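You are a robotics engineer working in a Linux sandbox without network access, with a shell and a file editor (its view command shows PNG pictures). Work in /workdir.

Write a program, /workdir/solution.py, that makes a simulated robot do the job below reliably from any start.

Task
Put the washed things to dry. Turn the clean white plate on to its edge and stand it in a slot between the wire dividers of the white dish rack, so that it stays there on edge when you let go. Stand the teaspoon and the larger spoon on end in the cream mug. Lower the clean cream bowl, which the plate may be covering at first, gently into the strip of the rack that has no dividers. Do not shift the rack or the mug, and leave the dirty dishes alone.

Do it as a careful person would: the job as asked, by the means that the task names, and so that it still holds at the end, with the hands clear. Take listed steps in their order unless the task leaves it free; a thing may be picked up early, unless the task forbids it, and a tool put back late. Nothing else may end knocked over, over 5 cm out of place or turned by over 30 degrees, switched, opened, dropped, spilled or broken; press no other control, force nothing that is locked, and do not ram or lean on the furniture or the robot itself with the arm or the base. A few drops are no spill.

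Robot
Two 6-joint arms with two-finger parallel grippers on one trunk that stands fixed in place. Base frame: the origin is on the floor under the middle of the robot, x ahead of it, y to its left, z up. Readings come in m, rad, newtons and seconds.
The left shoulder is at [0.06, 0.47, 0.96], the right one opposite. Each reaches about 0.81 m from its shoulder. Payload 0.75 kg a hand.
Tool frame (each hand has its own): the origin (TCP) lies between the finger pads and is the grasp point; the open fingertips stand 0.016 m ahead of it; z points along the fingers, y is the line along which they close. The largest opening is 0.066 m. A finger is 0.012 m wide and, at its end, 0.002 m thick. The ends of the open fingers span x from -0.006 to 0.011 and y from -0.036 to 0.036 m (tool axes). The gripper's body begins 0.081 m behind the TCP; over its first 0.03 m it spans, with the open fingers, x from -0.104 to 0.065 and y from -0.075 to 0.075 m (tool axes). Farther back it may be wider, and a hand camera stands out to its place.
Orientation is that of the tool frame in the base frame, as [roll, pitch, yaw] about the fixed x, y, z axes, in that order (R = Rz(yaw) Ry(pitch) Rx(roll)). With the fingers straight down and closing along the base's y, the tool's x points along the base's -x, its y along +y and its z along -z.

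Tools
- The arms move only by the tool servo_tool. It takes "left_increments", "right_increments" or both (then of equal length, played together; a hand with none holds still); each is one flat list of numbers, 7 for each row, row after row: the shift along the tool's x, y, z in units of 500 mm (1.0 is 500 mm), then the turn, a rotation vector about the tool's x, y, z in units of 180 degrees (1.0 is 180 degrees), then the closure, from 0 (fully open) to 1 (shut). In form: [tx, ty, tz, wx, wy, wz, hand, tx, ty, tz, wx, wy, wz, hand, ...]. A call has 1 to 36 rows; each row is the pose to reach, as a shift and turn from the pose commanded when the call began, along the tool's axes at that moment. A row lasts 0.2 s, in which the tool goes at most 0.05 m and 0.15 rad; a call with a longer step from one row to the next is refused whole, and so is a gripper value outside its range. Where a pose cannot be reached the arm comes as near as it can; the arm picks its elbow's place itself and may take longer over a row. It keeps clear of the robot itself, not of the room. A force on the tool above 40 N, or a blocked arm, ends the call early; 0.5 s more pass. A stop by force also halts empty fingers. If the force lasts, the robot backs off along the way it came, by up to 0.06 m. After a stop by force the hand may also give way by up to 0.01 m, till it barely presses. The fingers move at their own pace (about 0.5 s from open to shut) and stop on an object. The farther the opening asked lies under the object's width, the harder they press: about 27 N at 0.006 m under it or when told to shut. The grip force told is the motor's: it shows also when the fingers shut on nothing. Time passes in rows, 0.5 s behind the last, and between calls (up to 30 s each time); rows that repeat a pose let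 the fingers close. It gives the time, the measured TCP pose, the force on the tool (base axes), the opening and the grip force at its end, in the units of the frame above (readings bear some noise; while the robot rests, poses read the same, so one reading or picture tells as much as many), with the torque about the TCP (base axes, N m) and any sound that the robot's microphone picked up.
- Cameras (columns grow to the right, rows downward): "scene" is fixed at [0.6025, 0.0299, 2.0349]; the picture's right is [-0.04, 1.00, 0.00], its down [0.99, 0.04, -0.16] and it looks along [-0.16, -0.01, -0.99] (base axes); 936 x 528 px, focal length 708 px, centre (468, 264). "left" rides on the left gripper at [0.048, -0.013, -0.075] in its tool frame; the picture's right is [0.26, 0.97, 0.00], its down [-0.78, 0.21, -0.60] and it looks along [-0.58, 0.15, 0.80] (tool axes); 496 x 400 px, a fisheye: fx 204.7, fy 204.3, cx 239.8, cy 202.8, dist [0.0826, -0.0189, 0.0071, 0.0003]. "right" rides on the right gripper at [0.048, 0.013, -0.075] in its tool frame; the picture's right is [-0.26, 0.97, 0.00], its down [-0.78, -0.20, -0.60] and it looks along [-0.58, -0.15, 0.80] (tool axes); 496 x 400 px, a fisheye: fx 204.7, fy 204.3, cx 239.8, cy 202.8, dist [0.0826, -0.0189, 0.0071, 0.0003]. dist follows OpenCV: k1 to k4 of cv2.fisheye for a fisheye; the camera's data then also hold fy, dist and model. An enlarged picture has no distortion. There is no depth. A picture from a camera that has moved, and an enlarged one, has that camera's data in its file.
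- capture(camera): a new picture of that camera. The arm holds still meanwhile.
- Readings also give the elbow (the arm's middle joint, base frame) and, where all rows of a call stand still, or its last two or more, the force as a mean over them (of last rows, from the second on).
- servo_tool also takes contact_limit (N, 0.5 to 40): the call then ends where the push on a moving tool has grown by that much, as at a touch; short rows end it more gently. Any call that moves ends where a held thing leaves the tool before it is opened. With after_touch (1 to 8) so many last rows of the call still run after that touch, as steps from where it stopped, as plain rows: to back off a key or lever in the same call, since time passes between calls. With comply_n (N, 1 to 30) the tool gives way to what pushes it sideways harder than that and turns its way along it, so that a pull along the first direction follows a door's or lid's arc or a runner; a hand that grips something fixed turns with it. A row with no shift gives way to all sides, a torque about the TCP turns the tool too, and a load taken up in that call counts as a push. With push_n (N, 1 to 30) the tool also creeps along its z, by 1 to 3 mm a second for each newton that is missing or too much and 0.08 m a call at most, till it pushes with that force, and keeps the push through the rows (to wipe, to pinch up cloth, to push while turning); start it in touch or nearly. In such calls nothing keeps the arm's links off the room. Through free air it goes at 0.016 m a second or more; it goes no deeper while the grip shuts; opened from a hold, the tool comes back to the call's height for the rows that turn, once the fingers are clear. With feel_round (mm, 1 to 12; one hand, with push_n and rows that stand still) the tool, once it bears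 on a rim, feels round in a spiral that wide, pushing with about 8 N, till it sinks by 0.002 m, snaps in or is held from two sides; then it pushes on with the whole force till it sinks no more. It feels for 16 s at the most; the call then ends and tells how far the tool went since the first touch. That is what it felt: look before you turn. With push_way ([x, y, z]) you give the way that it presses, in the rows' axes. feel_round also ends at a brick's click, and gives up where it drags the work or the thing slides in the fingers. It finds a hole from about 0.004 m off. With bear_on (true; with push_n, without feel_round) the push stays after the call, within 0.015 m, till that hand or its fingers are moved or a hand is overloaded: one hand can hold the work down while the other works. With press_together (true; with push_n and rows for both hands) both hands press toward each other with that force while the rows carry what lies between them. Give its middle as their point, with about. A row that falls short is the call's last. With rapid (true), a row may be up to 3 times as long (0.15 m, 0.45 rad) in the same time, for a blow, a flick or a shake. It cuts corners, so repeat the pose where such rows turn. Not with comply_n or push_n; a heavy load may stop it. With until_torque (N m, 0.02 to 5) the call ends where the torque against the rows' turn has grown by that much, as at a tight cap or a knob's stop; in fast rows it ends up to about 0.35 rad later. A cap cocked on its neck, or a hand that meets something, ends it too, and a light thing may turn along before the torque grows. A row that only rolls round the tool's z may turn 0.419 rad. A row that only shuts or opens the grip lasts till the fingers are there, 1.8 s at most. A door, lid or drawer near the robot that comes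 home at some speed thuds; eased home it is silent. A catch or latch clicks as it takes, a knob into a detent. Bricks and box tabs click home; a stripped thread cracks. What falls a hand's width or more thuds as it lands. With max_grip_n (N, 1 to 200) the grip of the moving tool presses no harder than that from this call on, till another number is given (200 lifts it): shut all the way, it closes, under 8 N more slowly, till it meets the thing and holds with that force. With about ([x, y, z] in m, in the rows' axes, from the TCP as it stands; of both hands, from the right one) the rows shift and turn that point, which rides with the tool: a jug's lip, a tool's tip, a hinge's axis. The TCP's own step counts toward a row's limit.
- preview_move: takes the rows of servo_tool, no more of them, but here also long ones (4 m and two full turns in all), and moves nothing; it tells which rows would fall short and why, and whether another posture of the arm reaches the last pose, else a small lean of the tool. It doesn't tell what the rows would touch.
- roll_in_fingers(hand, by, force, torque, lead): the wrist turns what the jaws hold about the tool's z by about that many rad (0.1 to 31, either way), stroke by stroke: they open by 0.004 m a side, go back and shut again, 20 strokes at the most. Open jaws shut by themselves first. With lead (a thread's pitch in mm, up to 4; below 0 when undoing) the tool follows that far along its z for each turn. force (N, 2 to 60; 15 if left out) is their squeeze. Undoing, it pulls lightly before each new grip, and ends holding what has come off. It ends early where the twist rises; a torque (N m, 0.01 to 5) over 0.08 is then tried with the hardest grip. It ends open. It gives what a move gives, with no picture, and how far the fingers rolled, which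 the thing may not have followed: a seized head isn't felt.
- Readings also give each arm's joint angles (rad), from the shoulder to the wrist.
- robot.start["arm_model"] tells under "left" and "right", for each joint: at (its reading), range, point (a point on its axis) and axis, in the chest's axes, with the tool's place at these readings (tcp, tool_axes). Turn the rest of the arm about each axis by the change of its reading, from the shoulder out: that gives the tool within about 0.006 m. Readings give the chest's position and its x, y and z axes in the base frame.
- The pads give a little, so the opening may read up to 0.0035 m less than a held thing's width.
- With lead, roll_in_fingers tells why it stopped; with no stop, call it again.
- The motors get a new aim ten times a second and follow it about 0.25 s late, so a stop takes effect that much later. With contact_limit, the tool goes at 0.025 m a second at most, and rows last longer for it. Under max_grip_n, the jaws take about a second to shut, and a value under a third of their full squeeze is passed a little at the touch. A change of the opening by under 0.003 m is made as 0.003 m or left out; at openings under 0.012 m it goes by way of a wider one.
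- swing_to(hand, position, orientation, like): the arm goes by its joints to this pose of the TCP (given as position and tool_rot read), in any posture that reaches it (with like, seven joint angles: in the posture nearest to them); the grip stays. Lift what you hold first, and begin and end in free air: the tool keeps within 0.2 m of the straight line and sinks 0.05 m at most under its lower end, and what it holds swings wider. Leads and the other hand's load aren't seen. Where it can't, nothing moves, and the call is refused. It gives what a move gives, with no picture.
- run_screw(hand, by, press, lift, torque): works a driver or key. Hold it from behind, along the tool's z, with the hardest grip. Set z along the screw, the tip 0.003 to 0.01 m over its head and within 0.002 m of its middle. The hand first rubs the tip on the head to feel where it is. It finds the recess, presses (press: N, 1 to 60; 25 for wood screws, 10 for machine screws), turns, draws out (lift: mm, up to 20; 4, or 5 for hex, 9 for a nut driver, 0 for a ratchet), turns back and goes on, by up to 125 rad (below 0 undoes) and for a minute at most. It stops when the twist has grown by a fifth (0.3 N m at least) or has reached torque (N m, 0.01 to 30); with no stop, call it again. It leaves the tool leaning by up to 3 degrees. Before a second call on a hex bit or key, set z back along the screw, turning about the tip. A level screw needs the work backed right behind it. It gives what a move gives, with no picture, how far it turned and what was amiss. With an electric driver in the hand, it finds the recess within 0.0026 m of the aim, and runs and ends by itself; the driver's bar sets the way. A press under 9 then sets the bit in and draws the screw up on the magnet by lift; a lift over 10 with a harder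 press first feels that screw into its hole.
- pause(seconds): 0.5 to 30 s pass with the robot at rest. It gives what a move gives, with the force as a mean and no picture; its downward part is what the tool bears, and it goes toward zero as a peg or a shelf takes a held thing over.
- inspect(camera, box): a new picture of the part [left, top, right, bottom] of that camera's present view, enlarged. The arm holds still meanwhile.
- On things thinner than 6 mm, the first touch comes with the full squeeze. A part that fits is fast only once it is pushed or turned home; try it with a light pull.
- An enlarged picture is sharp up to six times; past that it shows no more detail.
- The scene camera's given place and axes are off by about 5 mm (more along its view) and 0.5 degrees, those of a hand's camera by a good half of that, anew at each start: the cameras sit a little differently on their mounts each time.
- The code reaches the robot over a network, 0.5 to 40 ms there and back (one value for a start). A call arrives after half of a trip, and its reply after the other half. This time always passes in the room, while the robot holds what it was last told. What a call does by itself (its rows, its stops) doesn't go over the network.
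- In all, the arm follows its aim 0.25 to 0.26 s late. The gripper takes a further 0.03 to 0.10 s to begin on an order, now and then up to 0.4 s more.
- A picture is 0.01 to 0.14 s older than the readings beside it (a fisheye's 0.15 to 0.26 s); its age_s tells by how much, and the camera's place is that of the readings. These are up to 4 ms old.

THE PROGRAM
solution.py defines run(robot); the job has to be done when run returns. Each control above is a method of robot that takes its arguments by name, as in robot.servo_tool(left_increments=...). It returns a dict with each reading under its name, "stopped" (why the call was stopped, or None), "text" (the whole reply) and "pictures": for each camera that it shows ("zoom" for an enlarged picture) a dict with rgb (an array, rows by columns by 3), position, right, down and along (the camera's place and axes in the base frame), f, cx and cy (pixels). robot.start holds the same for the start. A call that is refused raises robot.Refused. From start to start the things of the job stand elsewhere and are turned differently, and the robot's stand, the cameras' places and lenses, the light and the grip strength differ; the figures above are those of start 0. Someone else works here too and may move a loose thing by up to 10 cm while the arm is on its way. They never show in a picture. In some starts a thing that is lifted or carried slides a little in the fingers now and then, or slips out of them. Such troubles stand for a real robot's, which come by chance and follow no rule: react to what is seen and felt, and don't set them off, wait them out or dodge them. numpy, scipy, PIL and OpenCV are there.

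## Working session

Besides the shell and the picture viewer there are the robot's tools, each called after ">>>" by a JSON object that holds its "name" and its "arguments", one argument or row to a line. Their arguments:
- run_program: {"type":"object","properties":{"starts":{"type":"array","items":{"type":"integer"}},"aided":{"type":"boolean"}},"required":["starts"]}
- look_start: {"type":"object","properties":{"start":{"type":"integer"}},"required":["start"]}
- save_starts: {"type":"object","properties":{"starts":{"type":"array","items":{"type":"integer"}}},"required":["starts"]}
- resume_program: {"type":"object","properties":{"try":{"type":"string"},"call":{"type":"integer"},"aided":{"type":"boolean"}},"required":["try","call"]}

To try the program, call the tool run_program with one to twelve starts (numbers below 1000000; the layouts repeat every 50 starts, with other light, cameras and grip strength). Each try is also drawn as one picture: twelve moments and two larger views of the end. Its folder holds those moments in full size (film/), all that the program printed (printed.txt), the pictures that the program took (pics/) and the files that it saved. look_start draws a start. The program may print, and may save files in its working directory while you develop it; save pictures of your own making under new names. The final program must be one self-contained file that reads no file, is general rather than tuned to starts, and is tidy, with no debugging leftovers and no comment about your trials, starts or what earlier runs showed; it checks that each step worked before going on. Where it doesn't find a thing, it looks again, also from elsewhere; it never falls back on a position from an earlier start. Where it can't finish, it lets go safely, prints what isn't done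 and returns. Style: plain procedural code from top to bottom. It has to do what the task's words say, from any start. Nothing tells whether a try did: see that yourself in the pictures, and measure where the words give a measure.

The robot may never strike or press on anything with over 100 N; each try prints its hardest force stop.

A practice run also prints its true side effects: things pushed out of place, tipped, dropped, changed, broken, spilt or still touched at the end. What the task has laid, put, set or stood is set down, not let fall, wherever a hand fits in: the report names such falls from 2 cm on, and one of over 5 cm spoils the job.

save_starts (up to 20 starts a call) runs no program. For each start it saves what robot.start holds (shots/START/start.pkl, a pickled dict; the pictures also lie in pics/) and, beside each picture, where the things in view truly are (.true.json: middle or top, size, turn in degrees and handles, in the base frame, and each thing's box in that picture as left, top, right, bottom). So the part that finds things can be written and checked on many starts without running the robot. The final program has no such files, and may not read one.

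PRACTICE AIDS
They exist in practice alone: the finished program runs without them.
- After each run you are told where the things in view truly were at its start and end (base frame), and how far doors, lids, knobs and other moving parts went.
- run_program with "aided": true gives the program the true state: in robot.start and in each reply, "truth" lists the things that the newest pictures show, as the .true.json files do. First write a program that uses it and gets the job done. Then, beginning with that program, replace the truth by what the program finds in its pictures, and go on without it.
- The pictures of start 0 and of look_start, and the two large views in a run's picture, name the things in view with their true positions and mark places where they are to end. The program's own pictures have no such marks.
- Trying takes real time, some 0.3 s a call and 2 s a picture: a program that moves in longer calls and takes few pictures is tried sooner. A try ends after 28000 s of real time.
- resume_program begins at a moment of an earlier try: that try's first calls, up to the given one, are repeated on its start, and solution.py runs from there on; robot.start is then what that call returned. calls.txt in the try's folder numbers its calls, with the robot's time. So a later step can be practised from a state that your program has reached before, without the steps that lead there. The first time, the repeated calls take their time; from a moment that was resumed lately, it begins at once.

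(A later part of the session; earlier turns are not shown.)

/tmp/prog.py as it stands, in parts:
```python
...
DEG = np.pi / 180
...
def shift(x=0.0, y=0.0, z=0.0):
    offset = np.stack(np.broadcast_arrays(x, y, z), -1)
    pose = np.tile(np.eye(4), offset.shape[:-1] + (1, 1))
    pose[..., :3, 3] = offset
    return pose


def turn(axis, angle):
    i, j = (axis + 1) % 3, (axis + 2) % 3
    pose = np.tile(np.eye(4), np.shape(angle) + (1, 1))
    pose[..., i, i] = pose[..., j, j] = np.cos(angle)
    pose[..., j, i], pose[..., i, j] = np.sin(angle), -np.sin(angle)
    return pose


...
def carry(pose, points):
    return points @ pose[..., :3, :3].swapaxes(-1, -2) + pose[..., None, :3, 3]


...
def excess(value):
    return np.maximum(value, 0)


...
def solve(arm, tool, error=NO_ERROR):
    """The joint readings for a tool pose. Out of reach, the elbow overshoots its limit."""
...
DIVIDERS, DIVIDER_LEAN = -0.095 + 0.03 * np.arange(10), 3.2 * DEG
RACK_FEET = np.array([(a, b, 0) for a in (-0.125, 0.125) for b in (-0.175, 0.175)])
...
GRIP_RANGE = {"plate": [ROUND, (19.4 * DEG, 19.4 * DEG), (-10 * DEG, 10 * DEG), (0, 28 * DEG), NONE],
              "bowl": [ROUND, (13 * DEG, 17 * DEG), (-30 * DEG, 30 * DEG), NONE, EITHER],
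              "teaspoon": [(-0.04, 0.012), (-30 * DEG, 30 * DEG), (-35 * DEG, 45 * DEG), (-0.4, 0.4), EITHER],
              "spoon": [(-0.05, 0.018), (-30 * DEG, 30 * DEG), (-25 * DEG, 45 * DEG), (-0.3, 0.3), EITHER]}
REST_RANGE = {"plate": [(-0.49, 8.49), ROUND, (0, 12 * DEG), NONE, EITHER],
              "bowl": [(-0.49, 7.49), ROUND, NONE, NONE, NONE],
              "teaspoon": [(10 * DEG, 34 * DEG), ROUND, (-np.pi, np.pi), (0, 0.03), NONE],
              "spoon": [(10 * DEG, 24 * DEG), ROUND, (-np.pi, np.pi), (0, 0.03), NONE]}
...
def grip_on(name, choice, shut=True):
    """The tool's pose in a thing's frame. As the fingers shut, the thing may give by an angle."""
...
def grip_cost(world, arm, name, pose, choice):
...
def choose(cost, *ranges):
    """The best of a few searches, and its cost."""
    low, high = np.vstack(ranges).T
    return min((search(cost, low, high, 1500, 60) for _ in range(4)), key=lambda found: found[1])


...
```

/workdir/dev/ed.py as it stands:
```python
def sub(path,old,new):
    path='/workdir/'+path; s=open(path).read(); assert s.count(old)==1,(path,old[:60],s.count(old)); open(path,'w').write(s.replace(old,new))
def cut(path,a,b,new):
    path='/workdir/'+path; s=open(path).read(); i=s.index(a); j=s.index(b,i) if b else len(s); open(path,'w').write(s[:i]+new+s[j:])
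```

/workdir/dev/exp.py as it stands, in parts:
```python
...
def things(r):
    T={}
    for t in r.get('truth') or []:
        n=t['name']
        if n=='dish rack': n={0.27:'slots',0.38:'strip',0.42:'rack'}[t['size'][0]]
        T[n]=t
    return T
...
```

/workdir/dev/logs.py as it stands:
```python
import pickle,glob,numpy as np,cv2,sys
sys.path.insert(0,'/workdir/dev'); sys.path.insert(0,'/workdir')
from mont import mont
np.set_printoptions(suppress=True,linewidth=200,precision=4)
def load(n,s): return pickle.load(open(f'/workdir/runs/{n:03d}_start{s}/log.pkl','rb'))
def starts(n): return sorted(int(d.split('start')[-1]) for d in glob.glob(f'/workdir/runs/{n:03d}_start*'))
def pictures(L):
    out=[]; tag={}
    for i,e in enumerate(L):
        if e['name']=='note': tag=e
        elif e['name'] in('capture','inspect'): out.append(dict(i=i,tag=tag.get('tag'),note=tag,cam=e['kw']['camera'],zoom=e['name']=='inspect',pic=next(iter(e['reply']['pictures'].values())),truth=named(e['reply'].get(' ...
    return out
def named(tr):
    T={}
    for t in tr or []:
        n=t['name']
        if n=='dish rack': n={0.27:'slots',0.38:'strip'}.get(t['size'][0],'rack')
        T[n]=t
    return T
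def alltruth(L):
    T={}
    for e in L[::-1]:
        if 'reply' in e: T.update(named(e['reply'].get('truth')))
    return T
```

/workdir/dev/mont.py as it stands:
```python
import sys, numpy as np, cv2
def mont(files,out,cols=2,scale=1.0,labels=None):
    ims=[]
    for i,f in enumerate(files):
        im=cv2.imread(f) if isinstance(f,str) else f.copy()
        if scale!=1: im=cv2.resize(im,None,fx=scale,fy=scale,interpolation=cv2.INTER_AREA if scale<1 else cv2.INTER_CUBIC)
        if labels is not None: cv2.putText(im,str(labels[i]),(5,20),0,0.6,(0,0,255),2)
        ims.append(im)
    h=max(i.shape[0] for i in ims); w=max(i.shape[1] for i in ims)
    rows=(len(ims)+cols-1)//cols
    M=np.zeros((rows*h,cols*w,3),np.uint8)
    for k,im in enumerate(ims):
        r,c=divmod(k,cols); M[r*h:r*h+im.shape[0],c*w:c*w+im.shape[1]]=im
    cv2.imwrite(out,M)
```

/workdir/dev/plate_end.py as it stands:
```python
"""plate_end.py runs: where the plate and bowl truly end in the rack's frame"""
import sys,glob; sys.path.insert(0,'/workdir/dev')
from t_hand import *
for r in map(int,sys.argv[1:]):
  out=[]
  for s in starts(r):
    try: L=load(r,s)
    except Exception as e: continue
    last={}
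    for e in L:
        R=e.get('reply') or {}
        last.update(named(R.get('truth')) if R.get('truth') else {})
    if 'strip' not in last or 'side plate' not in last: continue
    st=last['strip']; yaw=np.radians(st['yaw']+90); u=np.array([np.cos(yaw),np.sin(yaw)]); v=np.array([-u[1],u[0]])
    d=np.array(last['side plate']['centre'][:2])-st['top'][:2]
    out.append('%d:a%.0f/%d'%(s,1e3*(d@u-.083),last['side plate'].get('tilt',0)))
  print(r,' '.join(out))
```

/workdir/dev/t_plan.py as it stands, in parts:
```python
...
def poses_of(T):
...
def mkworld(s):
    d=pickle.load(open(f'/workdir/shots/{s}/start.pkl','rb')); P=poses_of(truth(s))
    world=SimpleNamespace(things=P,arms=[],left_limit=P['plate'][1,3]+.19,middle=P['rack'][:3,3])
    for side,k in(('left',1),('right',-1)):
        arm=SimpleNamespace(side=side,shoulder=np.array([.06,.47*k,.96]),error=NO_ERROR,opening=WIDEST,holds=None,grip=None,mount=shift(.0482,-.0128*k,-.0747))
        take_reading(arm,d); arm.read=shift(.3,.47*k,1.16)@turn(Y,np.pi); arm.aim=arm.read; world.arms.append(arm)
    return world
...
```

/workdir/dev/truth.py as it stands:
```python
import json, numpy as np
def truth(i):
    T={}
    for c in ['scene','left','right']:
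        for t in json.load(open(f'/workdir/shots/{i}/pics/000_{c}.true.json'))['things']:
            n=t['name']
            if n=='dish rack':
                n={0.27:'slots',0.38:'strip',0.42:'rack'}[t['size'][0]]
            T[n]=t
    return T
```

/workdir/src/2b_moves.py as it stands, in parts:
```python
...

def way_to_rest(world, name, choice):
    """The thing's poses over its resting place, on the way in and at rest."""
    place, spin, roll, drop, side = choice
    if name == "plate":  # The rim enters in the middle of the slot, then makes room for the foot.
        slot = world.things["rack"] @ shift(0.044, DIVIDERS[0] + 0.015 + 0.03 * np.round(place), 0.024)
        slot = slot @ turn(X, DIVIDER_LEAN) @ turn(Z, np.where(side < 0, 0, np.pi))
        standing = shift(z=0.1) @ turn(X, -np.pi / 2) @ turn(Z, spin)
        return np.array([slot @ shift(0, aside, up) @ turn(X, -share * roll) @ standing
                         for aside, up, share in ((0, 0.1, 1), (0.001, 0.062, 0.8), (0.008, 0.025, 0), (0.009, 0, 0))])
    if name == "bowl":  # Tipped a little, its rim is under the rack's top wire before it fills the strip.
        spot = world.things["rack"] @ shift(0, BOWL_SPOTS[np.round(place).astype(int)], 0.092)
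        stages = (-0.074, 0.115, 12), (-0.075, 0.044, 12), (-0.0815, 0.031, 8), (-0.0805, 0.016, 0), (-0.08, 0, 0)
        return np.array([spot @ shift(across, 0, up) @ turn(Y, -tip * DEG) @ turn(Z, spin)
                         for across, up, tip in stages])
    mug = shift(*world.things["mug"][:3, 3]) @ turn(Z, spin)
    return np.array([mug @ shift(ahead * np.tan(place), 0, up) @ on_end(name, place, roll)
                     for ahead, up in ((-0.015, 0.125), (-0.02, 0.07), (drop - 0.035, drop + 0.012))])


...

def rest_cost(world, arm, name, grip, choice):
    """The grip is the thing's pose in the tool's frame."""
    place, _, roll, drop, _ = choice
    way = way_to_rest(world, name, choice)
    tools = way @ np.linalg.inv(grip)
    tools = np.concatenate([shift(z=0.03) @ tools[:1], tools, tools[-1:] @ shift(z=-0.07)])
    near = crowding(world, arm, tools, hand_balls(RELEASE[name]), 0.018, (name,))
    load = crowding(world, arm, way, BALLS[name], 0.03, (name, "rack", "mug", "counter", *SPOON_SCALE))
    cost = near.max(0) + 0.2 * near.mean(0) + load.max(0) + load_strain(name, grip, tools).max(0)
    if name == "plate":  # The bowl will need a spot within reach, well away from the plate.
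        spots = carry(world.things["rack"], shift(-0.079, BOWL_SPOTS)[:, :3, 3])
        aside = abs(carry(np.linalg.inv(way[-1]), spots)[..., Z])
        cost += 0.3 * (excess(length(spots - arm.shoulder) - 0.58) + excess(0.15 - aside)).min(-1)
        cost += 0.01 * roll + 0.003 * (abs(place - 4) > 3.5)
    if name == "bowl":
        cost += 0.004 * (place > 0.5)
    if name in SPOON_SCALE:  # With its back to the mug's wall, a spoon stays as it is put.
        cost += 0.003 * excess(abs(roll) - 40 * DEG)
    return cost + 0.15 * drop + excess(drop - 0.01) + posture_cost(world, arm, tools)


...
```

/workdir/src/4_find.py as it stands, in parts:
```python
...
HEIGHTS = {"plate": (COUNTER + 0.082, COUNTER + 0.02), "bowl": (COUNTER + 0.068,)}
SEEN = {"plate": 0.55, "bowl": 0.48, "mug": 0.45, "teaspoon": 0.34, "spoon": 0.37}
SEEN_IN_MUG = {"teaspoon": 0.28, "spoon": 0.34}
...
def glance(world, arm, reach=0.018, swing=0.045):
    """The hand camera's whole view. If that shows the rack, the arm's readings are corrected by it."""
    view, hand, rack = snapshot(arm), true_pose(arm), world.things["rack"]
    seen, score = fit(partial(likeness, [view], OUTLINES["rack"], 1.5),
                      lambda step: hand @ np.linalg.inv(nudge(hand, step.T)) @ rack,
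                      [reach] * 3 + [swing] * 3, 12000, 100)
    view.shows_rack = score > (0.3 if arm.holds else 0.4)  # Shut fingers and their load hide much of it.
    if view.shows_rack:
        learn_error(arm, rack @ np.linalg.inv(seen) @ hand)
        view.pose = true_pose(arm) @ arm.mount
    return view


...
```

```bash
cd /workdir; OMP_NUM_THREADS=1 python3 - <<'E'
import pickle,numpy as np
S=pickle.load(open('/tmp/layouts.pkl','rb'))
for k in sorted(S):
    T=S[k]; st=T['strip']; yaw=np.radians(st['yaw']+90); u=np.array([np.cos(yaw),np.sin(yaw)]); v=np.array([-u[1],u[0]])
    c=np.array(st['top'][:2])+.083*u
    kn=T.get('front ring knob'); edge=(kn['centre'][0]-.353) if kn else T['side plate']['centre'][0]-.2
    F={(a,b):(c+a*.125*u+b*.175*v)[0]-edge for a in(-1,1) for b in(-1,1)}
    f=sorted((x,ab) for ab,x in F.items())
    if f[0][0]<.012: print(k,'edge %.2f'%edge,'yaw %.0f'%(np.degrees(yaw)),'z',st['top'][2],[(round(x*1000),ab) for x,ab in f[:2]],'c',c.round(2))
E
python3 dev/plate_end.py 34 36 38 39 41 44
```

```text
1 edge 0.26 yaw 175 z 0.924 [(3, (1, 1)), (33, (1, -1))] c [ 0.4  -0.01]
6 edge 0.31 yaw 181 z 0.924 [(4, (1, -1)), (10, (1, 1))] c [0.44 0.01]
11 edge 0.26 yaw 90 z 0.915 [(-19, (-1, 1)), (-19, (1, 1))] c [0.42 0.05]
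16 edge 0.26 yaw 1 z 0.924 [(5, (-1, 1)), (11, (-1, -1))] c [ 0.39 -0.06]
18 edge 0.26 yaw 4 z 0.924 [(-9, (-1, 1)), (15, (-1, -1))] c [ 0.39 -0.06]
19 edge 0.26 yaw -6 z 0.924 [(-22, (-1, -1)), (15, (-1, 1))] c [0.38 0.02]
23 edge 0.31 yaw 1 z 0.924 [(-2, (-1, 1)), (4, (-1, -1))] c [0.44 0.07]
25 edge 0.26 yaw 174 z 0.93 [(-4, (1, 1)), (32, (1, -1))] c [0.4  0.01]
27 edge 0.26 yaw 186 z 0.924 [(-25, (1, -1)), (11, (1, 1))] c [ 0.38 -0.01]
35 edge 0.26 yaw 184 z 0.924 [(4, (1, -1)), (29, (1, 1))] c [ 0.4  -0.01]
37 edge 0.26 yaw 0 z 0.924 [(0, (-1, -1)), (0, (-1, 1))] c [0.38 0.04]
40 edge 0.26 yaw 3 z 0.924 [(-5, (-1, 1)), (13, (-1, -1))] c [0.39 0.05]
42 edge 0.26 yaw 2 z 0.924 [(0, (-1, 1)), (12, (-1, -1))] c [0.39 0.04]
44 edge 0.31 yaw 3 z 0.924 [(0, (-1, 1)), (18, (-1, -1))] c [0.44 0.07]
47 edge 0.26 yaw 0 z 0.924 [(2, (-1, -1)), (2, (-1, 1))] c [ 0.39 -0.03]
49 edge 0.26 yaw 91 z 0.929 [(-21, (1, 1)), (-16, (-1, 1))] c [0.42 0.1 ]
34 61:a45/84 68:a33/84 100:a42/81 101:a29/90 102:a48/81 103:a46/81 104:a41/81 105:a53/81
36 106:a38/91 107:a42/81 108:a50/81 109:a41/81 110:a42/81 112:a56/81 113:a55/81 114:a54/81 116:a55/81 117:a55/81
38 118:a42/84 119:a28/81 120:a52/81 121:a47/81 122:a50/81 123:a46/81 124:a53/81 125:a18/91 126:a36/81 127:a63/94
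39 128:a52/81 129:a50/81 130:a53/81 131:a41/81 132:a43/81 133:a52/81 134:a52/81 135:a49/91 136:a43/81 137:a-22/83 138:a49/81 139:a43/81
41 45:a42/81 49:a63/84 95:a43/81
44 45:a40/81 95:a41/81 140:a-12/84 141:a51/81 142:a40/81 143:a49/81 144:a43/81 145:a54/81 146:a50/81 147:a41/81 148:a43/90 195:a48/81
```

```bash
cd /workdir; cat > dev/rock.py <<'E'
"""rock.py run start: rack, plate and bowl truth over time, in the rack's first frame"""
import sys; sys.path.insert(0,'/workdir/dev')
from logs import *
def go(r,s):
    L=load(r,s); T={}; last=None; c=None; ph=''
    for i,e in enumerate(L):
        if 'held' in e: ph=e['held'][0]
        elif e['name']=='servo_tool': ph='-'
        T.update(named(e.get('reply',{}).get('truth')))
        if 'strip' not in T or 'slots' not in T: continue
        if c is None:
            yaw=np.radians(T['strip']['yaw']+90); R=np.array([[np.cos(yaw),np.sin(yaw),0],[-np.sin(yaw),np.cos(yaw),0],[0,0,1]]); c=np.array(T['strip']['top'])+.083*R[0]; c[2]=.9
        f=lambda p:tuple((R@(np.array(p)-c)*1000).round().astype(int).tolist())
        k=[f(T['strip']['top']),f(T['slots']['top'])]+[f(T[n]['centre'])+(T[n].get('tilt'),) if n in T and abs(f(T[n]['centre'])[1])<200 and T[n]['centre'][2]<1.04 else None for n in('side plate','cereal bowl')]
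        if last is None or any((a is None)!=(b is None) or a and max(abs(x-y) for x,y in zip(a,b))>=(2 if j<2 else 5) for j,(a,b) in enumerate(zip(k,last))): print(' ',i,ph,*k); last=k
for a in sys.argv[1:]: print(a); go(*map(int,a.split(':')))
E
python3 dev/rock.py 44:140 39:137 38:118 38:119 44:141 | cut -c1-110
```

```text
44:140
  0  (-83, 0, 24) (48, 41, 24) None None
  108 plate (-83, 0, 24) (48, 41, 24) (39, 123, 138, 87) None
  110 plate (-83, 0, 24) (48, 41, 24) (38, 123, 131, 87) None
  112 plate (-83, 0, 24) (48, 41, 24) (37, 123, 123, 87) None
  114 plate (-84, 1, 22) (48, 41, 24) (38, 123, 120, 87) None
  116 - (-85, 1, 19) (46, 42, 25) (17, 124, 117, 83) None
  583 bowl (-85, 1, 19) (46, 42, 25) (13, 123, 116, 84) (-73, -116, 137, 14)
  584 bowl (-85, 1, 19) (46, 42, 25) (13, 123, 116, 84) (-73, -117, 131, 14)
  586 bowl (-85, 1, 19) (46, 42, 25) (13, 123, 116, 84) (-73, -117, 126, 15)
  588 bowl (-85, 1, 19) (46, 42, 25) (13, 123, 116, 84) (-73, -117, 118, 14)
  590 bowl (-85, 1, 19) (46, 42, 25) (13, 123, 116, 84) (-73, -118, 112, 14)
  591 bowl (-85, 1, 19) (46, 42, 25) (13, 123, 116, 84) (-70, -118, 107, 15)
  592 bowl (-85, 1, 19) (46, 42, 25) (13, 123, 116, 84) (-76, -120, 104, 14)
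  593 bowl (-85, 1, 19) (46, 42, 25) (13, 123, 116, 84) (-77, -117, 98, 12)
  595 bowl (-85, 1, 19) (46, 42, 25) (13, 123, 116, 84) (-82, -118, 93, 10)
  596 bowl (-85, 1, 19) (46, 42, 25) (13, 123, 116, 84) (-83, -117, 85, 8)
  598 bowl (-85, 1, 19) (46, 42, 25) (13, 123, 116, 84) (-84, -120, 80, 3)
  601 bowl (-85, 1, 19) (46, 42, 25) (13, 123, 116, 84) (-83, -122, 74, 3)
  602 bowl (-85, 1, 19) (46, 42, 25) (13, 123, 116, 84) (-83, -122, 69, 3)
  604 bowl (-85, 1, 19) (46, 42, 25) (13, 123, 116, 84) (-82, -123, 63, 3)
  607 bowl (-84, 1, 21) (46, 41, 25) (15, 122, 118, 83) (-81, -124, 59, 3)
  609 - (-85, 1, 19) (46, 42, 25) (-14, 124, 114, 84) (-81, -123, 60, 5)
39:137
  0  (-83, 0, 24) (48, 41, 24) None None
  110 plate (-83, 0, 24) (48, 41, 24) (40, 121, 137, 86) None
  112 plate (-83, 0, 24) (48, 41, 24) (39, 121, 129, 85) None
  114 plate (-83, 0, 24) (48, 41, 24) (39, 121, 122, 86) None
  118 - (-84, 0, 23) (47, 41, 24) (39, 119, 120, 81) None
  518 bowl (-84, 0, 23) (47, 41, 24) (39, 119, 120, 81) (-69, -119, 137, 14)
  520 bowl (-84, 0, 23) (47, 41, 24) (39, 119, 120, 81) (-68, -118, 132, 14)
  523 bowl (-84, 0, 23) (47, 41, 24) (39, 119, 120, 81) (-68, -119, 127, 14)
  525 bowl (-84, 0, 23) (47, 41, 24) (39, 119, 120, 81) (-70, -120, 122, 13)
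  528 bowl (-84, 0, 23) (47, 41, 24) (39, 119, 120, 81) (-67, -118, 117, 14)
  530 bowl (-84, 0, 23) (47, 41, 24) (39, 119, 120, 81) (-67, -118, 112, 14)
  532 bowl (-84, 0, 23) (47, 41, 24) (39, 119, 120, 81) (-69, -119, 104, 14)
  534 bowl (-84, 0, 23) (47, 41, 24) (39, 119, 120, 81) (-71, -120, 98, 12)
  536 bowl (-84, 0, 23) (47, 41, 24) (39, 119, 120, 81) (-74, -118, 91, 11)
  538 bowl (-85, 1, 19) (45, 42, 25) (10, 125, 117, 84) (-79, -119, 86, 9)
  539 bowl (-85, 1, 19) (45, 42, 25) (8, 125, 117, 84) (-79, -117, 78, 7)
  541 bowl (-85, 1, 19) (45, 42, 25) (7, 124, 116, 83) (-81, -119, 73, 3)
  544 bowl (-85, 1, 19) (45, 42, 25) (7, 124, 116, 83) (-78, -121, 68, 3)
  545 bowl (-85, 1, 19) (45, 42, 25) (7, 124, 116, 83) (-78, -121, 63, 3)
  548 bowl (-85, 1, 21) (46, 42, 25) (10, 121, 118, 82) (-77, -122, 60, 1)
  550 bowl (-84, 0, 23) (47, 41, 24) (12, 119, 120, 81) (-77, -122, 58, 1)
  554 - (-85, 1, 19) (45, 42, 25) (-24, 123, 114, 83) (-80, -119, 59, 5)
38:118
  0  (-83, 0, 24) (48, 40, 24) None None
  115 plate (-83, 0, 24) (48, 40, 24) (43, 149, 134, 87) None
  117 plate (-83, 0, 24) (48, 40, 24) (43, 150, 127, 87) None
  118 plate (-83, 0, 22) (47, 40, 24) (43, 151, 121, 86) None
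  119 plate (-84, 0, 20) (47, 41, 25) (43, 153, 119, 86) None
  603 bowl (-84, 1, 19) (46, 41, 25) (43, 154, 117, 85) (-73, -17, 137, 17)
  605 bowl (-84, 1, 19) (46, 41, 25) (43, 154, 117, 85) (-73, -17, 131, 17)
  606 bowl (-84, 1, 19) (46, 41, 25) (43, 154, 117, 85) (-73, -17, 126, 17)
  608 bowl (-84, 1, 19) (46, 41, 25) (43, 154, 117, 85) (-70, -16, 117, 17)
  610 bowl (-84, 1, 19) (46, 41, 25) (43, 154, 117, 85) (-72, -18, 110, 17)
  612 bowl (-84, 1, 19) (46, 41, 25) (43, 154, 117, 85) (-73, -19, 102, 17)
  614 bowl (-84, 1, 19) (46, 41, 25) (43, 154, 117, 85) (-72, -19, 95, 16)
  616 bowl (-84, 1, 19) (46, 41, 25) (43, 154, 117, 85) (-77, -18, 88, 14)
  617 bowl (-84, 1, 19) (46, 41, 25) (43, 154, 117, 85) (-79, -18, 82, 13)
  618 bowl (-84, 1, 19) (46, 41, 25) (41, 153, 117, 84) (-80, -17, 74, 9)
  620 bowl (-84, 1, 19) (46, 41, 25) (41, 153, 117, 84) (-81, -20, 68, 5)
  623 bowl (-84, 1, 19) (46, 41, 25) (41, 153, 117, 84) (-80, -23, 62, 5)
  625 bowl (-84, 1, 19) (46, 41, 25) (41, 153, 117, 84) (-80, -23, 55, 5)
38:119
  0  (-83, 0, 24) (48, 41, 24) None None
  114 plate (-83, 0, 24) (48, 41, 24) (40, 120, 136, 86) None
  115 plate (-83, 0, 24) (48, 41, 24) (39, 119, 131, 86) None
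  117 - (-83, -2, 24) (49, 38, 24) (35, 115, 121, 80) None
  119 - (-83, -3, 24) (48, 36, 24) (34, 113, 120, 80) None
  121 - (-82, -5, 24) (48, 35, 24) (36, 112, 120, 81) None
  497 bowl (-82, -5, 24) (48, 35, 24) (36, 112, 120, 81) (-66, -124, 136, 15)
  499 bowl (-82, -5, 24) (48, 35, 24) (36, 112, 120, 81) (-66, -124, 125, 16)
  501 bowl (-82, -5, 24) (48, 35, 24) (36, 112, 120, 81) (-64, -123, 119, 15)
  503 bowl (-82, -5, 24) (48, 35, 24) (36, 112, 120, 81) (-64, -123, 113, 16)
  505 bowl (-82, -5, 24) (48, 35, 24) (36, 112, 120, 81) (-66, -124, 103, 16)
  506 bowl (-82, -5, 24) (48, 35, 24) (36, 112, 120, 81) (-71, -125, 102, 14)
  507 bowl (-82, -5, 24) (48, 35, 24) (36, 112, 120, 81) (-71, -123, 97, 13)
  510 bowl (-82, -5, 24) (48, 35, 24) (36, 112, 120, 81) (-74, -123, 90, 10)
  511 bowl (-82, -5, 24) (48, 35, 24) (36, 112, 120, 81) (-75, -121, 83, 8)
  513 bowl (-82, -5, 24) (48, 35, 24) (36, 112, 120, 81) (-77, -122, 78, 4)
  516 bowl (-82, -5, 24) (48, 35, 24) (36, 112, 120, 81) (-77, -126, 73, 4)
  518 bowl (-82, -5, 24) (48, 35, 24) (36, 112, 120, 81) (-77, -125, 66, 4)
  520 bowl (-82, -5, 24) (48, 35, 24) (36, 112, 120, 81) (-76, -126, 60, 4)
  523 - (-82, -5, 24) (48, 34, 24) (30, 110, 120, 80) (-75, -127, 58, 0)
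  526 - (-83, -7, 24) (48, 32, 24) (31, 109, 120, 80) (-76, -128, 58, 0)
44:141
  0  (-83, 0, 24) (48, 40, 24) None None
  107 plate (-83, 0, 24) (48, 40, 24) (40, 125, 139, 87) None
  108 plate (-83, 0, 24) (48, 40, 24) (40, 125, 134, 86) None
  110 plate (-83, 0, 24) (48, 40, 24) (39, 126, 125, 86) None
  115 - (-83, -1, 24) (48, 40, 24) (50, 122, 123, 86) None
  116 - (-83, -2, 24) (48, 40, 24) (55, 115, 120, 81) None
  134 - (-83, -2, 24) (48, 38, 24) (51, 115, 120, 81) None
  525 bowl (-83, -2, 24) (48, 38, 24) (51, 115, 120, 81) (-59, -112, 134, 13)
  526 bowl (-83, -2, 24) (48, 38, 24) (51, 115, 120, 81) (-57, -112, 129, 13)
  527 bowl (-83, -2, 24) (48, 38, 24) (51, 115, 120, 81) (-56, -112, 122, 13)
  529 bowl (-83, -2, 24) (48, 38, 24) (51, 115, 120, 81) (-58, -111, 111, 13)
  530 bowl (-83, -2, 24) (48, 38, 24) (51, 115, 120, 81) (-58, -112, 106, 13)
  532 bowl (-83, -2, 24) (48, 38, 24) (51, 115, 120, 81) (-63, -110, 104, 11)
  537 bowl (-83, -2, 24) (48, 38, 24) (51, 115, 120, 81) (-63, -112, 99, 11)
  539 bowl (-83, -2, 24) (48, 38, 24) (51, 115, 120, 81) (-68, -114, 97, 9)
  540 bowl (-83, -2, 24) (48, 38, 24) (51, 115, 120, 81) (-68, -112, 92, 8)
  542 bowl (-83, -2, 24) (48, 38, 24) (51, 115, 120, 81) (-71, -112, 84, 5)
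  547 bowl (-83, -2, 24) (48, 38, 24) (51, 115, 120, 81) (-67, -117, 80, 12)
  549 bowl (-83, -2, 24) (48, 38, 24) (51, 115, 120, 81) (-66, -118, 78, 17)
  551 bowl (-83, -2, 24) (48, 38, 24) (51, 115, 120, 81) (-62, -122, 73, 26)
  554 bowl (-83, -2, 24) (48, 38, 24) (51, 115, 120, 81) (-62, -122, 71, 32)
  555 - (-83, -2, 24) (48, 38, 24) (51, 115, 120, 81) (-60, -127, 70, 26)
  561 - (-83, -2, 24) (48, 38, 24) (51, 115, 120, 81) (-59, -126, 68, 21)
```

```bash
cd /workdir; tail -22 runs/044_start141/out.txt | cut -c1-150; echo; grep -h "grip bowl" runs/0{38,39,41,44}_start*/out.txt | awk '{$1="";print}' | cut -c1-110 | sed 's/  */ /g' | tail -42
```

```text
436 IN PLACE spoon 0.64 err [1 5 1] true [0.501, -0.371, 0.983] 55
441   glance l find 0.54 10mm 0.3deg
447   glance l find 0.40 5mm 0.6deg
453   glance l find 0.32
455  recognise bowl 3 best 0.68 other 0.28 [0.451 0.429 0.968] tilt 0 err [-1 -1  0] askew 0.55
455 choose 0.002 [-1.15  0.28 -0.47  0.    0.11  0.31 -0.95  0.    0.    0.  ]
459   glance l pick 0.02
459  sight bowl 0.59 True [ 1. -1. -6.] 0deg err [ 0 -2 -6]
463  sight bowl 0.59 True [ 1. -1. -3.] 0deg err [ 0 -3 -9]
474  short pick [ 1. -0.  1.] w 0.0359
485 choose 0.001 [ 0.04 -0.94  0.    0.    0.  ]
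492   glance r watch 0.38
494   glance l line_up 0.44 6mm 0.9deg
504  grip bowl 0.52 [ 2. -3. -5.] [-8. -4.  1.] hand [-12. -11.  -2.] err [-10 -11  -5]
504 choose 0.000 [-0.26 -0.88  0.    0.    0.  ]
555  short put [2. 2. 6.] w 0.0101
573 rack 0.69 [0.389 0.048 0.9  ] [0. 0.]
577   glance l watch 0.66 15mm 0.7deg
581   glance r watch 0.44 10mm 1.9deg
585 IN PLACE bowl 0.57 err [ 0  6 -5] true [0.341, -0.076, 0.968] 21
All four things are put to dry.
cpu 103 calls 590

 grip bowl 0.39 [ -3. 3. -12.] [ 7. -2. -0.] hand [-2. -2. 1.] err [-4 2 -2]
 grip bowl 0.43 [-8. 2. -0.] [5. 8. 1.] hand [-1. -4. -4.] err [-2 -1 -4]
 grip bowl 0.56 [ 3. 2. -12.] [ 2. -1. -1.] hand [-0. -1. -3.] err [ 1 2 -1]
 grip bowl 0.46 [ 7. -3. -0.] [-6. -2. 1.] hand [-1. 4. -0.] err [-2 3 -4]
 grip bowl 0.50 [ 8. -3. 0.] [-4. -3. 2.] hand [-2. 1. -3.] err [-2 1 -6]
 grip bowl 0.44 [10. -3. -6.] [ -7. -12. 1.] hand [-4. 0. -5.] err [ 5 -4 -8]
 grip bowl 0.49 [ -2. 3. -12.] [ 7. -0. 1.] hand [ 2. 4. -4.] err [ 2 5 -3]
 grip bowl 0.52 [-0. -2. -9.] [-6. 1. -3.] hand [-2. -1. -1.] err [-3 -1 -1]
 grip bowl 0.51 [ 4. 1. -9.] [ 2. -3. -1.] hand [ 5. 1. -4.] err [ 2 2 -2]
 grip bowl 0.37 [ 2. 3. -9.] [ 3. -2. -1.] hand [-0. -5. -0.] err [-1 -4 -3]
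 grip bowl 0.53 [ -4. 3. -12.] [9. 1. 1.] hand [ 3. 1. -0.] err [ 0 1 -2]
 grip bowl 0.55 [-5. 4. -8.] [12. 8. 1.] hand [3. 2. 1.] err [ 0 4 -4]
 grip bowl 0.47 [-1. -0. 3.] [-1. 2. -0.] hand [ 5. 5. -2.] err [ 3 3 -5]
 grip bowl 0.56 [ 8. 2. -9.] [ 3. 2. -0.] hand [-1. 2. -5.] err [ 0 3 -1]
 grip bowl 0.49 [ 2. 3. -5.] [7. 4. 2.] hand [ 0. -2. -3.] err [ 1 1 -5]
 grip bowl 0.51 [ 6. 3. -11.] [6. 3. 1.] hand [-0. -3. -3.] err [0 0 0]
 grip bowl 0.50 [7. 2. 0.] [ 1. -0. 3.] hand [-2. 1. -3.] err [ 0 1 -2]
 grip bowl 0.53 [ -2. 3. -10.] [ 7. 1. -0.] hand [-1. 1. -2.] err [-1 2 -2]
 grip bowl 0.45 [ 1. -1. -6.] [-1. -1. 1.] hand [-2. -3. 1.] err [-1 -3 2]
 grip bowl 0.54 [10. 2. -0.] [-0. -2. -0.] hand [ 2. -0. 4.] err [1 1 0]
 grip bowl 0.49 [-0. -2. -8.] [-5. -2. 1.] hand [-11. 2. -2.] err [ 0 -1 1]
 grip bowl 0.49 [-1. 2. -5.] [ 3. -0. 0.] hand [ 1. -0. -0.] err [ 0 2 -2]
 grip bowl 0.52 [ 1. 3. -12.] [ 5. -1. 1.] hand [-2. -0. -3.] err [-1 0 -3]
 grip bowl 0.52 [-9. -1. -2.] [ 2. 5. -1.] hand [ 2. -2. 2.] err [-1 -1 1]
 grip bowl 0.46 [ 6. -2. 4.] [ 0. 4. -0.] hand [ 3. -5. -1.] err [ 0 3 -3]
 grip bowl 0.50 [-9. -1. -6.] [-0. 3. -1.] hand [-4. -2. -2.] err [-1 -2 -1]
 grip bowl 0.51 [ -4. -1. -10.] [-3. -0. -1.] hand [-5. -3. -8.] err [-4 3 -6]
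 grip bowl 0.52 [ 2. -3. -5.] [-8. -4. 1.] hand [-12. -11. -2.] err [-10 -11 -5]
 grip bowl 0.56 [ 7. -2. 8.] [-3. 5. -1.] hand [ 3. -1. -3.] err [ 2 -3 -1]
 grip bowl 0.55 [ 4. 2. -4.] [ 1. -1. 0.] hand [ 1. -1. -1.] err [ 0 1 -1]
 grip bowl 0.52 [ 1. -3. -12.] [-7. 2. 1.] hand [-1. -1. -4.] err [ 1 0 -3]
 grip bowl 0.48 [ 5. -1. 2.] [ 1. 3. -1.] hand [-0. -3. -3.] err [-1 -1 -4]
 grip bowl 0.51 [-1. 2. -1.] [ 1. 4. -0.] hand [ 4. 1. -3.] err [ 1 3 -4]
 grip bowl 0.55 [ 1. -1. -1.] [0. 0. 1.] hand [ 0. -1. -5.] err [ 0 2 -3]
 grip bowl 0.60 [ -3. 3. -11.] [10. 4. 1.] hand [ 0. 5. -2.] err [-1 7 -7]
 grip bowl 0.53 [ 8. 1. -2.] [ 4. -2. 2.] hand [ 1. -0. -9.] err [ 3 2 -4]
 grip bowl 0.53 [ 1. -3. -2.] [-7. -0. 1.] hand [-3. 1. 0.] err [ 0 0 -2]
 grip bowl 0.61 [ 1. -3. -3.] [-8. -1. 0.] hand [-5. -2. -3.] err [ 2 -1 1]
 grip bowl 0.42 [ -5. 3. -11.] [ 7. 4. -0.] hand [ 2. -3. 5.] err [ 2 -6 3]
```

```bash
cd /workdir; cat > dev/lineups.py <<'E'
"""lineups.py runs: glance scores and true error at each line-up"""
import re,sys,glob,numpy as np
R=[]
for r in sys.argv[1:]:
  for f in sorted(glob.glob('/workdir/runs/%03d_start*/out.txt'%int(r))):
    L=open(f).read().split('\n')
    for i,l in enumerate(L):
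        m=re.match(r'\d+ +grip (\w+) ([\d.]+) .*hand \[(.*?)\] err \[(.*)\]',l)
        if not m or 'watch' not in L[i-2]: continue
        h=L[i-2].split(); o=L[i-1].split(); e=np.array(m[4].split(),float)
        R.append((m[1],float(h[4]),len(h)>5,float(o[4]),len(o)>5,np.hypot(*e[:2]),e[2],float(m[2]),f.split('/')[-2][1:].replace('_start',':')))
for n in('plate','bowl','teaspoon','spoon'):
    A=[r for r in R if r[0]==n]; print(n,len(A),'helper pct',np.percentile([r[1] for r in A],[0,10,50,90]).round(2),'own',np.percentile([r[3] for r in A],[0,10,50,90]).round(2))
    for hs in(True,False):
        for os in(True,False):
            B=[r for r in A if r[2]==hs and r[4]==os]
            if B: print('   helper',hs,'own',os,len(B),'xy err med %.1f'%np.median([r[5] for r in B]),' '.join('%s=%.0f(h%.2f o%.2f)'%(r[8],r[5],r[1],r[3]) for r in sorted(B,key=lambda r:-r[5])[:4]))
E
python3 dev/lineups.py 34 35 36 37 38 39 41 44; cat dev/t_glance.py | head -40
```

```text
plate 55 helper pct [0.46 0.57 0.67 0.71] own [0.31 0.4  0.48 0.54]
   helper True own True 55 xy err med 3.2 36:114=10(h0.62 o0.50) 39:131=9(h0.67 o0.50) 36:107=8(h0.66 o0.50) 34:61=8(h0.65 o0.56)
bowl 58 helper pct [0.34 0.4  0.49 0.57] own [0.28 0.38 0.44 0.55]
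   helper True own True 53 xy err med 2.2 34:68=9(h0.43 o0.47) 44:147=7(h0.48 o0.45) 38:123=6(h0.43 o0.41) 44:95=6(h0.47 o0.63)
   helper True own False 1 xy err med 3.6 44:148=4(h0.52 o0.28)
   helper False own True 4 xy err med 3.6 44:141=15(h0.38 o0.44) 44:140=5(h0.34 o0.38) 44:45=2(h0.39 o0.45) 39:137=1(h0.39 o0.35)
teaspoon 59 helper pct [0.36 0.56 0.7  0.74] own [0.   0.03 0.52 0.61]
   helper True own True 50 xy err med 5.0 41:95=35(h0.73 o0.64) 44:95=13(h0.75 o0.61) 41:95=9(h0.70 o0.58) 36:107=9(h0.61 o0.47)
   helper True own False 8 xy err med 3.2 39:131=10(h0.69 o0.04) 38:121=4(h0.69 o0.00) 44:143=4(h0.71 o0.02) 44:143=3(h0.73 o0.03)
   helper False own True 1 xy err med 10.8 41:49=11(h0.36 o0.58)
spoon 56 helper pct [0.22 0.53 0.68 0.73] own [0.   0.   0.02 0.58]
   helper True own True 21 xy err med 4.5 38:119=10(h0.73 o0.50) 39:133=8(h0.65 o0.59) 39:138=8(h0.66 o0.62) 38:122=7(h0.67 o0.64)
   helper True own False 33 xy err med 3.6 39:136=13(h0.68 o0.00) 39:130=10(h0.54 o0.00) 39:137=10(h0.55 o0.02) 34:100=9(h0.57 o0.00)
   helper False own False 2 xy err med 11.4 41:49=13(h0.22 o0.00) 34:61=10(h0.37 o0.00)
import sys; sys.path.insert(0,'/workdir/dev')
from show import *
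def sc(view,hand,rack,reach=.018,swing=.045):
    seen,s=fit(partial(likeness,[view],OUTLINES['rack'],1.5),lambda step:hand@np.linalg.inv(nudge(hand,step.T))@rack,[reach]*3+[swing]*3,12000,100)
    return s,difference(rack@np.linalg.inv(seen)@hand,hand)
for r in eval(sys.argv[1]):
  for s in starts(r):
    L=load(r,s); k=0; seen=set()
    for p in views(L):
        n=p['note']
        if 'score' not in n or n['holds'] not in('plate','bowl') or (n['holds'],k>1) in seen and k>1: continue
        k=k+1; seen.add((n['holds'],k>1)); v=p['view']; rack=n['things']['rack']; hand=n['hand']
        a,d=sc(v,hand,rack); f=[sc(v,hand,rack@m)[0] for m in(shift(.05,.02),shift(-.04,.05),shift(0,.06),shift(.04,0)@turn(Z,.15))]
        print(r,s,p['i'],n['holds'],'%.2f'%a,'%.0fmm %.1f'%(length(d[:3])*1e3,length(d[3:])/DEG),np.round(f,2),flush=True)
```

```bash
cd /workdir; for s in 142 144; do grep -B7 "good hold" runs/044_start$s/out.txt | cut -c1-140; echo; done; grep -B6 -A3 "held up" runs/044_start146/out.txt | cut -c1-140;  grep -B8 -A10 "right down" runs/044_start146/out.txt | cut -c1-140; grep -c "good hold" runs/0{38,39}_start*/out.txt | grep -v ":0"
```

```text
157  recognise teaspoon 3 best 0.53 other 0.39 [ 0.378 -0.308  0.9  ] tilt 0 err [-1  1  0]
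157 choose 0.013 [-0.03 -0.   -0.14  0.    0.93  0.34 -0.2  -0.    0.01  0.  ]
157 choose 0.010 [-0.    0.33 -0.25  0.   -0.42  0.04 -0.15  2.  ]
161   glance r pick 0.13
161  sight teaspoon 0.41 True [-3.  2. -0.] 0deg err [-4  2  0]
165  sight teaspoon 0.45 True [2. 1. 0.] 1deg err [-1  3  0]
184  short pick [ 0.  0. -1.] w 0.0214
Trouble: the fingers did not get a good hold of the teaspoon
--
214  sight teaspoon 0.49 True [-2.  1.  0.] 0deg err [-2  4  0]
238  short pick [ 0.  0. -1.] w 0.0223
289 choose 0.001 [-0.03 -0.    0.09 -0.   -1.    0.19  1.25 -0.04  0.    0.  ]
292   glance r pick 0.00
292  sight teaspoon 0.26 True [ 4. -8.  0.] 7deg err [ 0 -5  0]
296  sight teaspoon 0.29 True [ 1.  5. -0.] 0deg err [1 0 0]
317  short pick [-1.  0. -1.] w 0.022
Trouble: the fingers did not get a good hold of the teaspoon

156  recognise spoon 3 best 0.52 other 0.35 [ 0.354 -0.295  0.9  ] tilt 0 err [ 4 -1  0]
156  recognise teaspoon 3 best 0.49 other 0.43 [ 0.355 -0.213  0.9  ] tilt 0 err [ 1 -1  0]
156 choose 0.003 [-0.03  0.    0.5  -0.    0.02  0.17  0.07  0.01  0.    0.  ]
161   glance r pick 0.26
161  sight teaspoon 0.34 True [1. 2. 0.] 0deg err [2 1 0]
165  sight teaspoon 0.40 True [-2. -2.  0.] 0deg err [-63  11   0]
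186  short pick [-1. -1.  0.] w 0.0215
Trouble: the fingers did not get a good hold of the teaspoon

282 IN PLACE teaspoon 0.62 err [ 5 -1 -1] true [0.667, -0.264, 0.971] 68
284 choose 0.001 [-0.03  0.03 -0.04  0.    0.01  0.24 -0.25 -0.1   0.    0.  ]
287   glance r pick 0.09
287  sight spoon 0.47 True [-2. -2. -0.] 1deg err [ 1 -1  0]
291  sight spoon 0.53 True [-2.  0.  0.] 0deg err [ 0 -1  0]
302  short pick [ -0.   1. -26.] w 0.0265
Trouble: the hand was held up on its way to the spoon
308   glance r find 0.59 4mm 1.3deg
314   glance r find 0.52 4mm 0.7deg
319   glance r find 0.61 5mm 0.4deg
461  sight bowl 0.50 True [ 0.  1. -3.] 0deg err [-8 -1 -8]
470  short pick [-1.  0. -1.] w 0.0356
482 choose 0.006 [ 2.87 -1.59  0.    0.    0.  ]
487   glance r watch 0.52 6mm 1.4deg
489   glance l line_up 0.49 7mm 1.3deg
499  grip bowl 0.51 [-1.  2. -1.] [ 1.  4. -0.] hand [ 4.  1. -3.] err [ 1  3 -4]
499 choose 0.006 [ 2.61 -1.55  0.    0.    0.  ]
522  short put [ -6.   0. -62.] w 0.0096
Trouble: the bowl did not go right down
524 choose 0.005 [ 3.25 -1.55  0.    0.    0.  ]
528   glance r watch 0.57 3mm 0.6deg
530   glance l line_up 0.49 6mm 0.6deg
540  grip bowl 0.55 [ 1. -1. -1.] [0. 0. 1.] hand [ 0. -1. -5.] err [ 0  2 -3]
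540 choose 0.006 [ 3.25 -1.56  0.    0.    0.  ]
584  short put [-3.  3.  5.] w 0.0088
600 rack 0.71 [0.55 0.05 0.9 ] [0. 0.]
603   glance l watch 0.64 4mm 1.1deg
606   glance r watch 0.53 6mm 0.5deg
610 IN PLACE bowl 0.61 err [ 1  2 -2] true [0.472, 0.014, 0.958] 0
runs/038_start121/out.txt:1
```

```bash
cd /workdir; cat > /tmp/e4.py <<'E'
import sys; sys.path.insert(0,'/workdir/dev')
from ed import *
sub('src/2b_moves.py','''def rest_cost(world''','''def rocking(rack, along):
    """How far a place along the rack lies toward its foremost feet, which may be at the counter's edge."""
    ahead = carry(rack, RACK_FEET)[:, X]
    ends = np.sign(RACK_FEET[ahead < ahead.min() + 0.008, Y])
    return excess(np.multiply.outer(along, ends) - 0.05).max(-1)


def rest_cost(world''')
sub('src/2b_moves.py','''        cost += 0.01 * roll + 0.003 * (abs(place - 4) > 3.5)
''','''        cost += 0.01 * roll + 0.003 * (abs(place - 4) > 3.5)
        cost += 0.06 * rocking(world.things["rack"], slot_at(place))  # In a rack that rocks, the plate rolls.
''')
sub('src/2b_moves.py','''def way_to_rest(world''','''def slot_at(place):
    return DIVIDERS[0] + 0.015 + 0.03 * np.round(place)


def way_to_rest(world''')
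sub('src/2b_moves.py','''shift(0.044, DIVIDERS[0] + 0.015 + 0.03 * np.round(place), 0.024)''','''shift(0.046, slot_at(place), 0.024)''')
sub('src/4_find.py','''    view.shows_rack = score > (0.3 if arm.holds else 0.4)  # Shut fingers and their load hide much of it.
''','''    view.shows_rack = score > (0.3 if any(each.holds for each in world.arms) else 0.4)  # A load hides much of it.
''')
E
python3 /tmp/e4.py; sed -n 30,60p dev/t_plan.py; cat dev/t_hand.py | head -12; ls shots | wc -l; ls shots | tr '\n' ' '
```

```text
if __name__=='__main__':
  for s in eval(sys.argv[1]):
    w=mkworld(s)
    if len(w.things)<6: print(s,'missing',list(w.things)); continue
    for name in [n for n in('plate','teaspoon','spoon','bowl') if n in sys.argv]:
        arm=w.arms[name in SPOON_SCALE]; t=time.time(); cost=lambda c:grip_cost(w,arm,name,c[:5])+rest_cost(w,arm,name,np.linalg.inv(grip_on(name,c[:5])),c[5:]); c=choose(cost,GRIP_RANGE[name],REST_RANGE[name]); v=cost(c)
        g=np.linalg.inv(grip_on(name,c[:5])); W=way_to_grip(w,name,c[:5]); R=way_to_rest(w,name,c[5:]); Tl=R@np.linalg.inv(g)
        if name in sys.argv[2:]: print(s,name[:3],'%.3f'%v,'G %.3f %3.0f %3.0f %3.0f %+.0f'%(c[0],*c[1:4]/DEG,np.sign(c[4])),'gap %.0f'%(gaps(w,arm,name,W,(name,'counter'))),
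          '| R %.2f %4.0f %3.0f %2.0f %+.0f'%(c[5],c[6]/DEG,c[7]/DEG,c[8]*1000,np.sign(c[9])),'gap %.0f bend %.2f'%(gaps(w,arm,name,Tl,(name,)),solve(arm,Tl)[:,2].min()))
        w.things[name]=R[-1]
import sys,time; sys.path.insert(0,'/workdir/dev')
from logs import *; import build; S=build.module(); globals().update({k:v for k,v in vars(S).items() if k[0]!='_'})
def draw(v,parts,pose,im=None,k=2,col=(0,0,255)):
    if im is None: im=cv2.resize(v.picture['rgb'][:,:,::-1].copy(),None,fx=k,fy=k,interpolation=cv2.INTER_CUBIC)
    for p in parts:
        u=pixels_of(v,carry(pose,p.mean(1)))
        for z in u: cv2.circle(im,(int((z.real+.5)*k*16-8),int((z.imag+.5)*k*16-8)),16,col,-1,cv2.LINE_AA,4)
    return im
if __name__=='__main__':
  n=int(sys.argv[1]); ims=[]
  for s in starts(n):
    L=load(n,s); P=pictures(L); d=L[0]['reply']
60
0 1 10 11 12 125 13 14 15 16 161 17 175 18 19 2 20 21 211 22 225 23 24 25 26 261 27 275 28 29 3 30 31 311 32 325 33 34 35 36 361 37 375 38 39 4 411 425 461 475 5 511 525 561 6 61 7 75 8 9 
```

```bash
cd /workdir; cat > dev/t_slots.py <<'E'
"""t_slots.py: planned slot and bowl spot in every layout"""
import sys; sys.path.insert(0,'/workdir/dev')
from t_plan import *
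LAY=pickle.load(open('/tmp/layouts.pkl','rb')); R0=S.rocking
def one(a):
    k,wt=a; S.rocking=lambda r,b:R0(r,b)*wt/.06
    w=mkworld(30); w.things=poses_of(LAY[k]); w.middle=w.things['rack'][:3,3]; w.left_limit=w.things['plate'][1,3]+.19; arm=w.arms[0]; out=[]
    w.arms[1].read=w.arms[1].aim=shift(.3,-.45,1.25)@turn(Y,np.pi); bowl=w.things.pop('bowl')
    for n in('plate','bowl'):
        if n=='bowl': w.things[n]=bowl
        P=w.things[n]
        c,v=choose(lambda c:S.grip_cost(w,arm,n,P,c[:5])+S.rest_cost(w,arm,n,np.linalg.inv(grip_on(n,c[:5])),c[5:]),GRIP_RANGE[n],REST_RANGE[n])
        R=way_to_rest(w,n,c[5:]); T=R@grip_on(n,c[:5]); w.things[n]=R[-1]; out+=[int(round(c[5])),v,solve(arm,T)[:,2].min()]
    return out
if __name__=='__main__':
    from multiprocessing import Pool
    W=eval(sys.argv[1]); K=eval(sys.argv[2]); R=Pool(2).map(one,[(k,w) for k in K for w in W],1)
    for i,k in enumerate(K):
        r=poses_of(LAY[k])['rack']; print('%2d (%.2f %5.2f %4.0f)'%(k,*r[:2,3],np.arctan2(r[1,0],r[0,0])/DEG),' | '.join('p%d %.3f %.2f b%d %.3f %.2f'%tuple(x) for x in R[i*len(W):(i+1)*len(W)]))
E
time OMP_NUM_THREADS=1 python3 dev/t_slots.py "[0,.06,.15]" "[0,2,3,4,16,18,19,23,37,40,42,44,45,46,47,1,11,25,27,49]"
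```

```text
 0 (0.50  0.00    0) p8 0.020 1.01 b3 0.007 1.03 | p8 0.026 1.02 b3 0.007 1.03 | p8 0.036 1.02 b3 0.007 1.03
 2 (0.40  0.00    0) p7 0.004 1.15 b2 0.006 1.11 | p7 0.009 1.15 b2 0.006 1.11 | p6 0.015 1.10 b1 0.008 1.02
 3 (0.40 -0.05    0) p8 0.008 1.13 b3 0.007 1.06 | p8 0.014 1.14 b3 0.007 1.06 | p8 0.024 1.14 b3 0.007 1.06
 4 (0.40  0.05    0) p7 0.004 1.18 b0 0.002 1.10 | p5 0.006 1.15 b0 0.002 1.11 | p5 0.007 1.15 b0 0.002 1.11
16 (0.39 -0.06    1) p8 0.010 1.13 b3 0.008 1.01 | p8 0.017 1.13 b3 0.008 1.01 | p8 0.027 1.13 b3 0.008 1.01
18 (0.39 -0.06    4) p8 0.010 1.15 b3 0.009 1.01 | p8 0.017 1.15 b3 0.009 1.01 | p7 0.026 1.05 b3 0.012 0.99
19 (0.38  0.02   -6) p7 0.011 1.15 b0 0.002 1.12 | p7 0.011 1.15 b0 0.002 1.12 | p7 0.004 1.15 b0 0.002 1.12
23 (0.44  0.07    1) p7 0.004 1.15 b0 0.002 1.11 | p6 0.007 1.15 b0 0.002 1.11 | p5 0.008 1.10 b0 0.002 1.10
37 (0.39  0.04    0) p7 0.003 1.15 b0 0.002 1.12 | p5 0.013 1.14 b0 0.003 1.06 | p5 0.015 1.15 b0 0.003 1.06
40 (0.39  0.05    3) p7 0.003 1.15 b0 0.002 1.12 | p5 0.006 1.15 b0 0.003 1.06 | p5 0.007 1.15 b0 0.003 1.06
42 (0.39  0.04    2) p7 0.004 1.15 b0 0.002 1.11 | p5 0.006 1.15 b0 0.004 1.01 | p5 0.008 1.15 b0 0.004 1.01
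44 (0.44  0.07    3) p7 0.004 1.15 b0 0.002 1.12 | p6 0.008 1.12 b0 0.002 1.11 | p5 0.015 1.10 b0 0.003 1.07
45 (0.40  0.05    0) p7 0.003 1.15 b0 0.002 1.12 | p6 0.007 1.15 b0 0.002 1.11 | p5 0.007 1.15 b0 0.002 1.11
46 (0.55  0.05    0) p8 0.031 1.03 b3 0.007 1.07 | p8 0.030 1.02 b3 0.007 1.07 | p8 0.040 1.02 b3 0.007 1.07
47 (0.39 -0.03    0) p7 0.005 1.15 b2 0.007 1.05 | p7 0.009 1.15 b2 0.007 1.05 | p7 0.017 1.15 b2 0.007 1.05
 1 (0.40 -0.01  175) p4 0.006 0.97 b0 0.013 0.95 | p4 0.006 0.97 b0 0.013 0.95 | p4 0.006 0.97 b0 0.013 0.95
11 (0.42  0.05   90) p8 0.015 1.19 b3 0.143 0.53 | p1 0.012 1.00 b6 0.024 0.94 | p1 0.012 0.99 b6 0.024 0.94
25 (0.40  0.01  174) p4 0.005 1.09 b0 0.010 0.97 | p4 0.005 1.09 b0 0.010 0.96 | p4 0.005 1.09 b0 0.010 0.96
27 (0.38 -0.01 -174) p4 0.010 0.77 b0 0.003 1.04 | p4 0.010 0.77 b0 0.003 1.04 | p4 0.010 0.77 b0 0.003 1.05
49 (0.42  0.10   91) p7 0.006 1.38 b2 0.039 0.80 | p1 0.017 1.13 b6 0.015 1.03 | p1 0.016 1.14 b6 0.015 1.03
real	4m18.209s
user	8m14.945s
sys	0m14.083s
```

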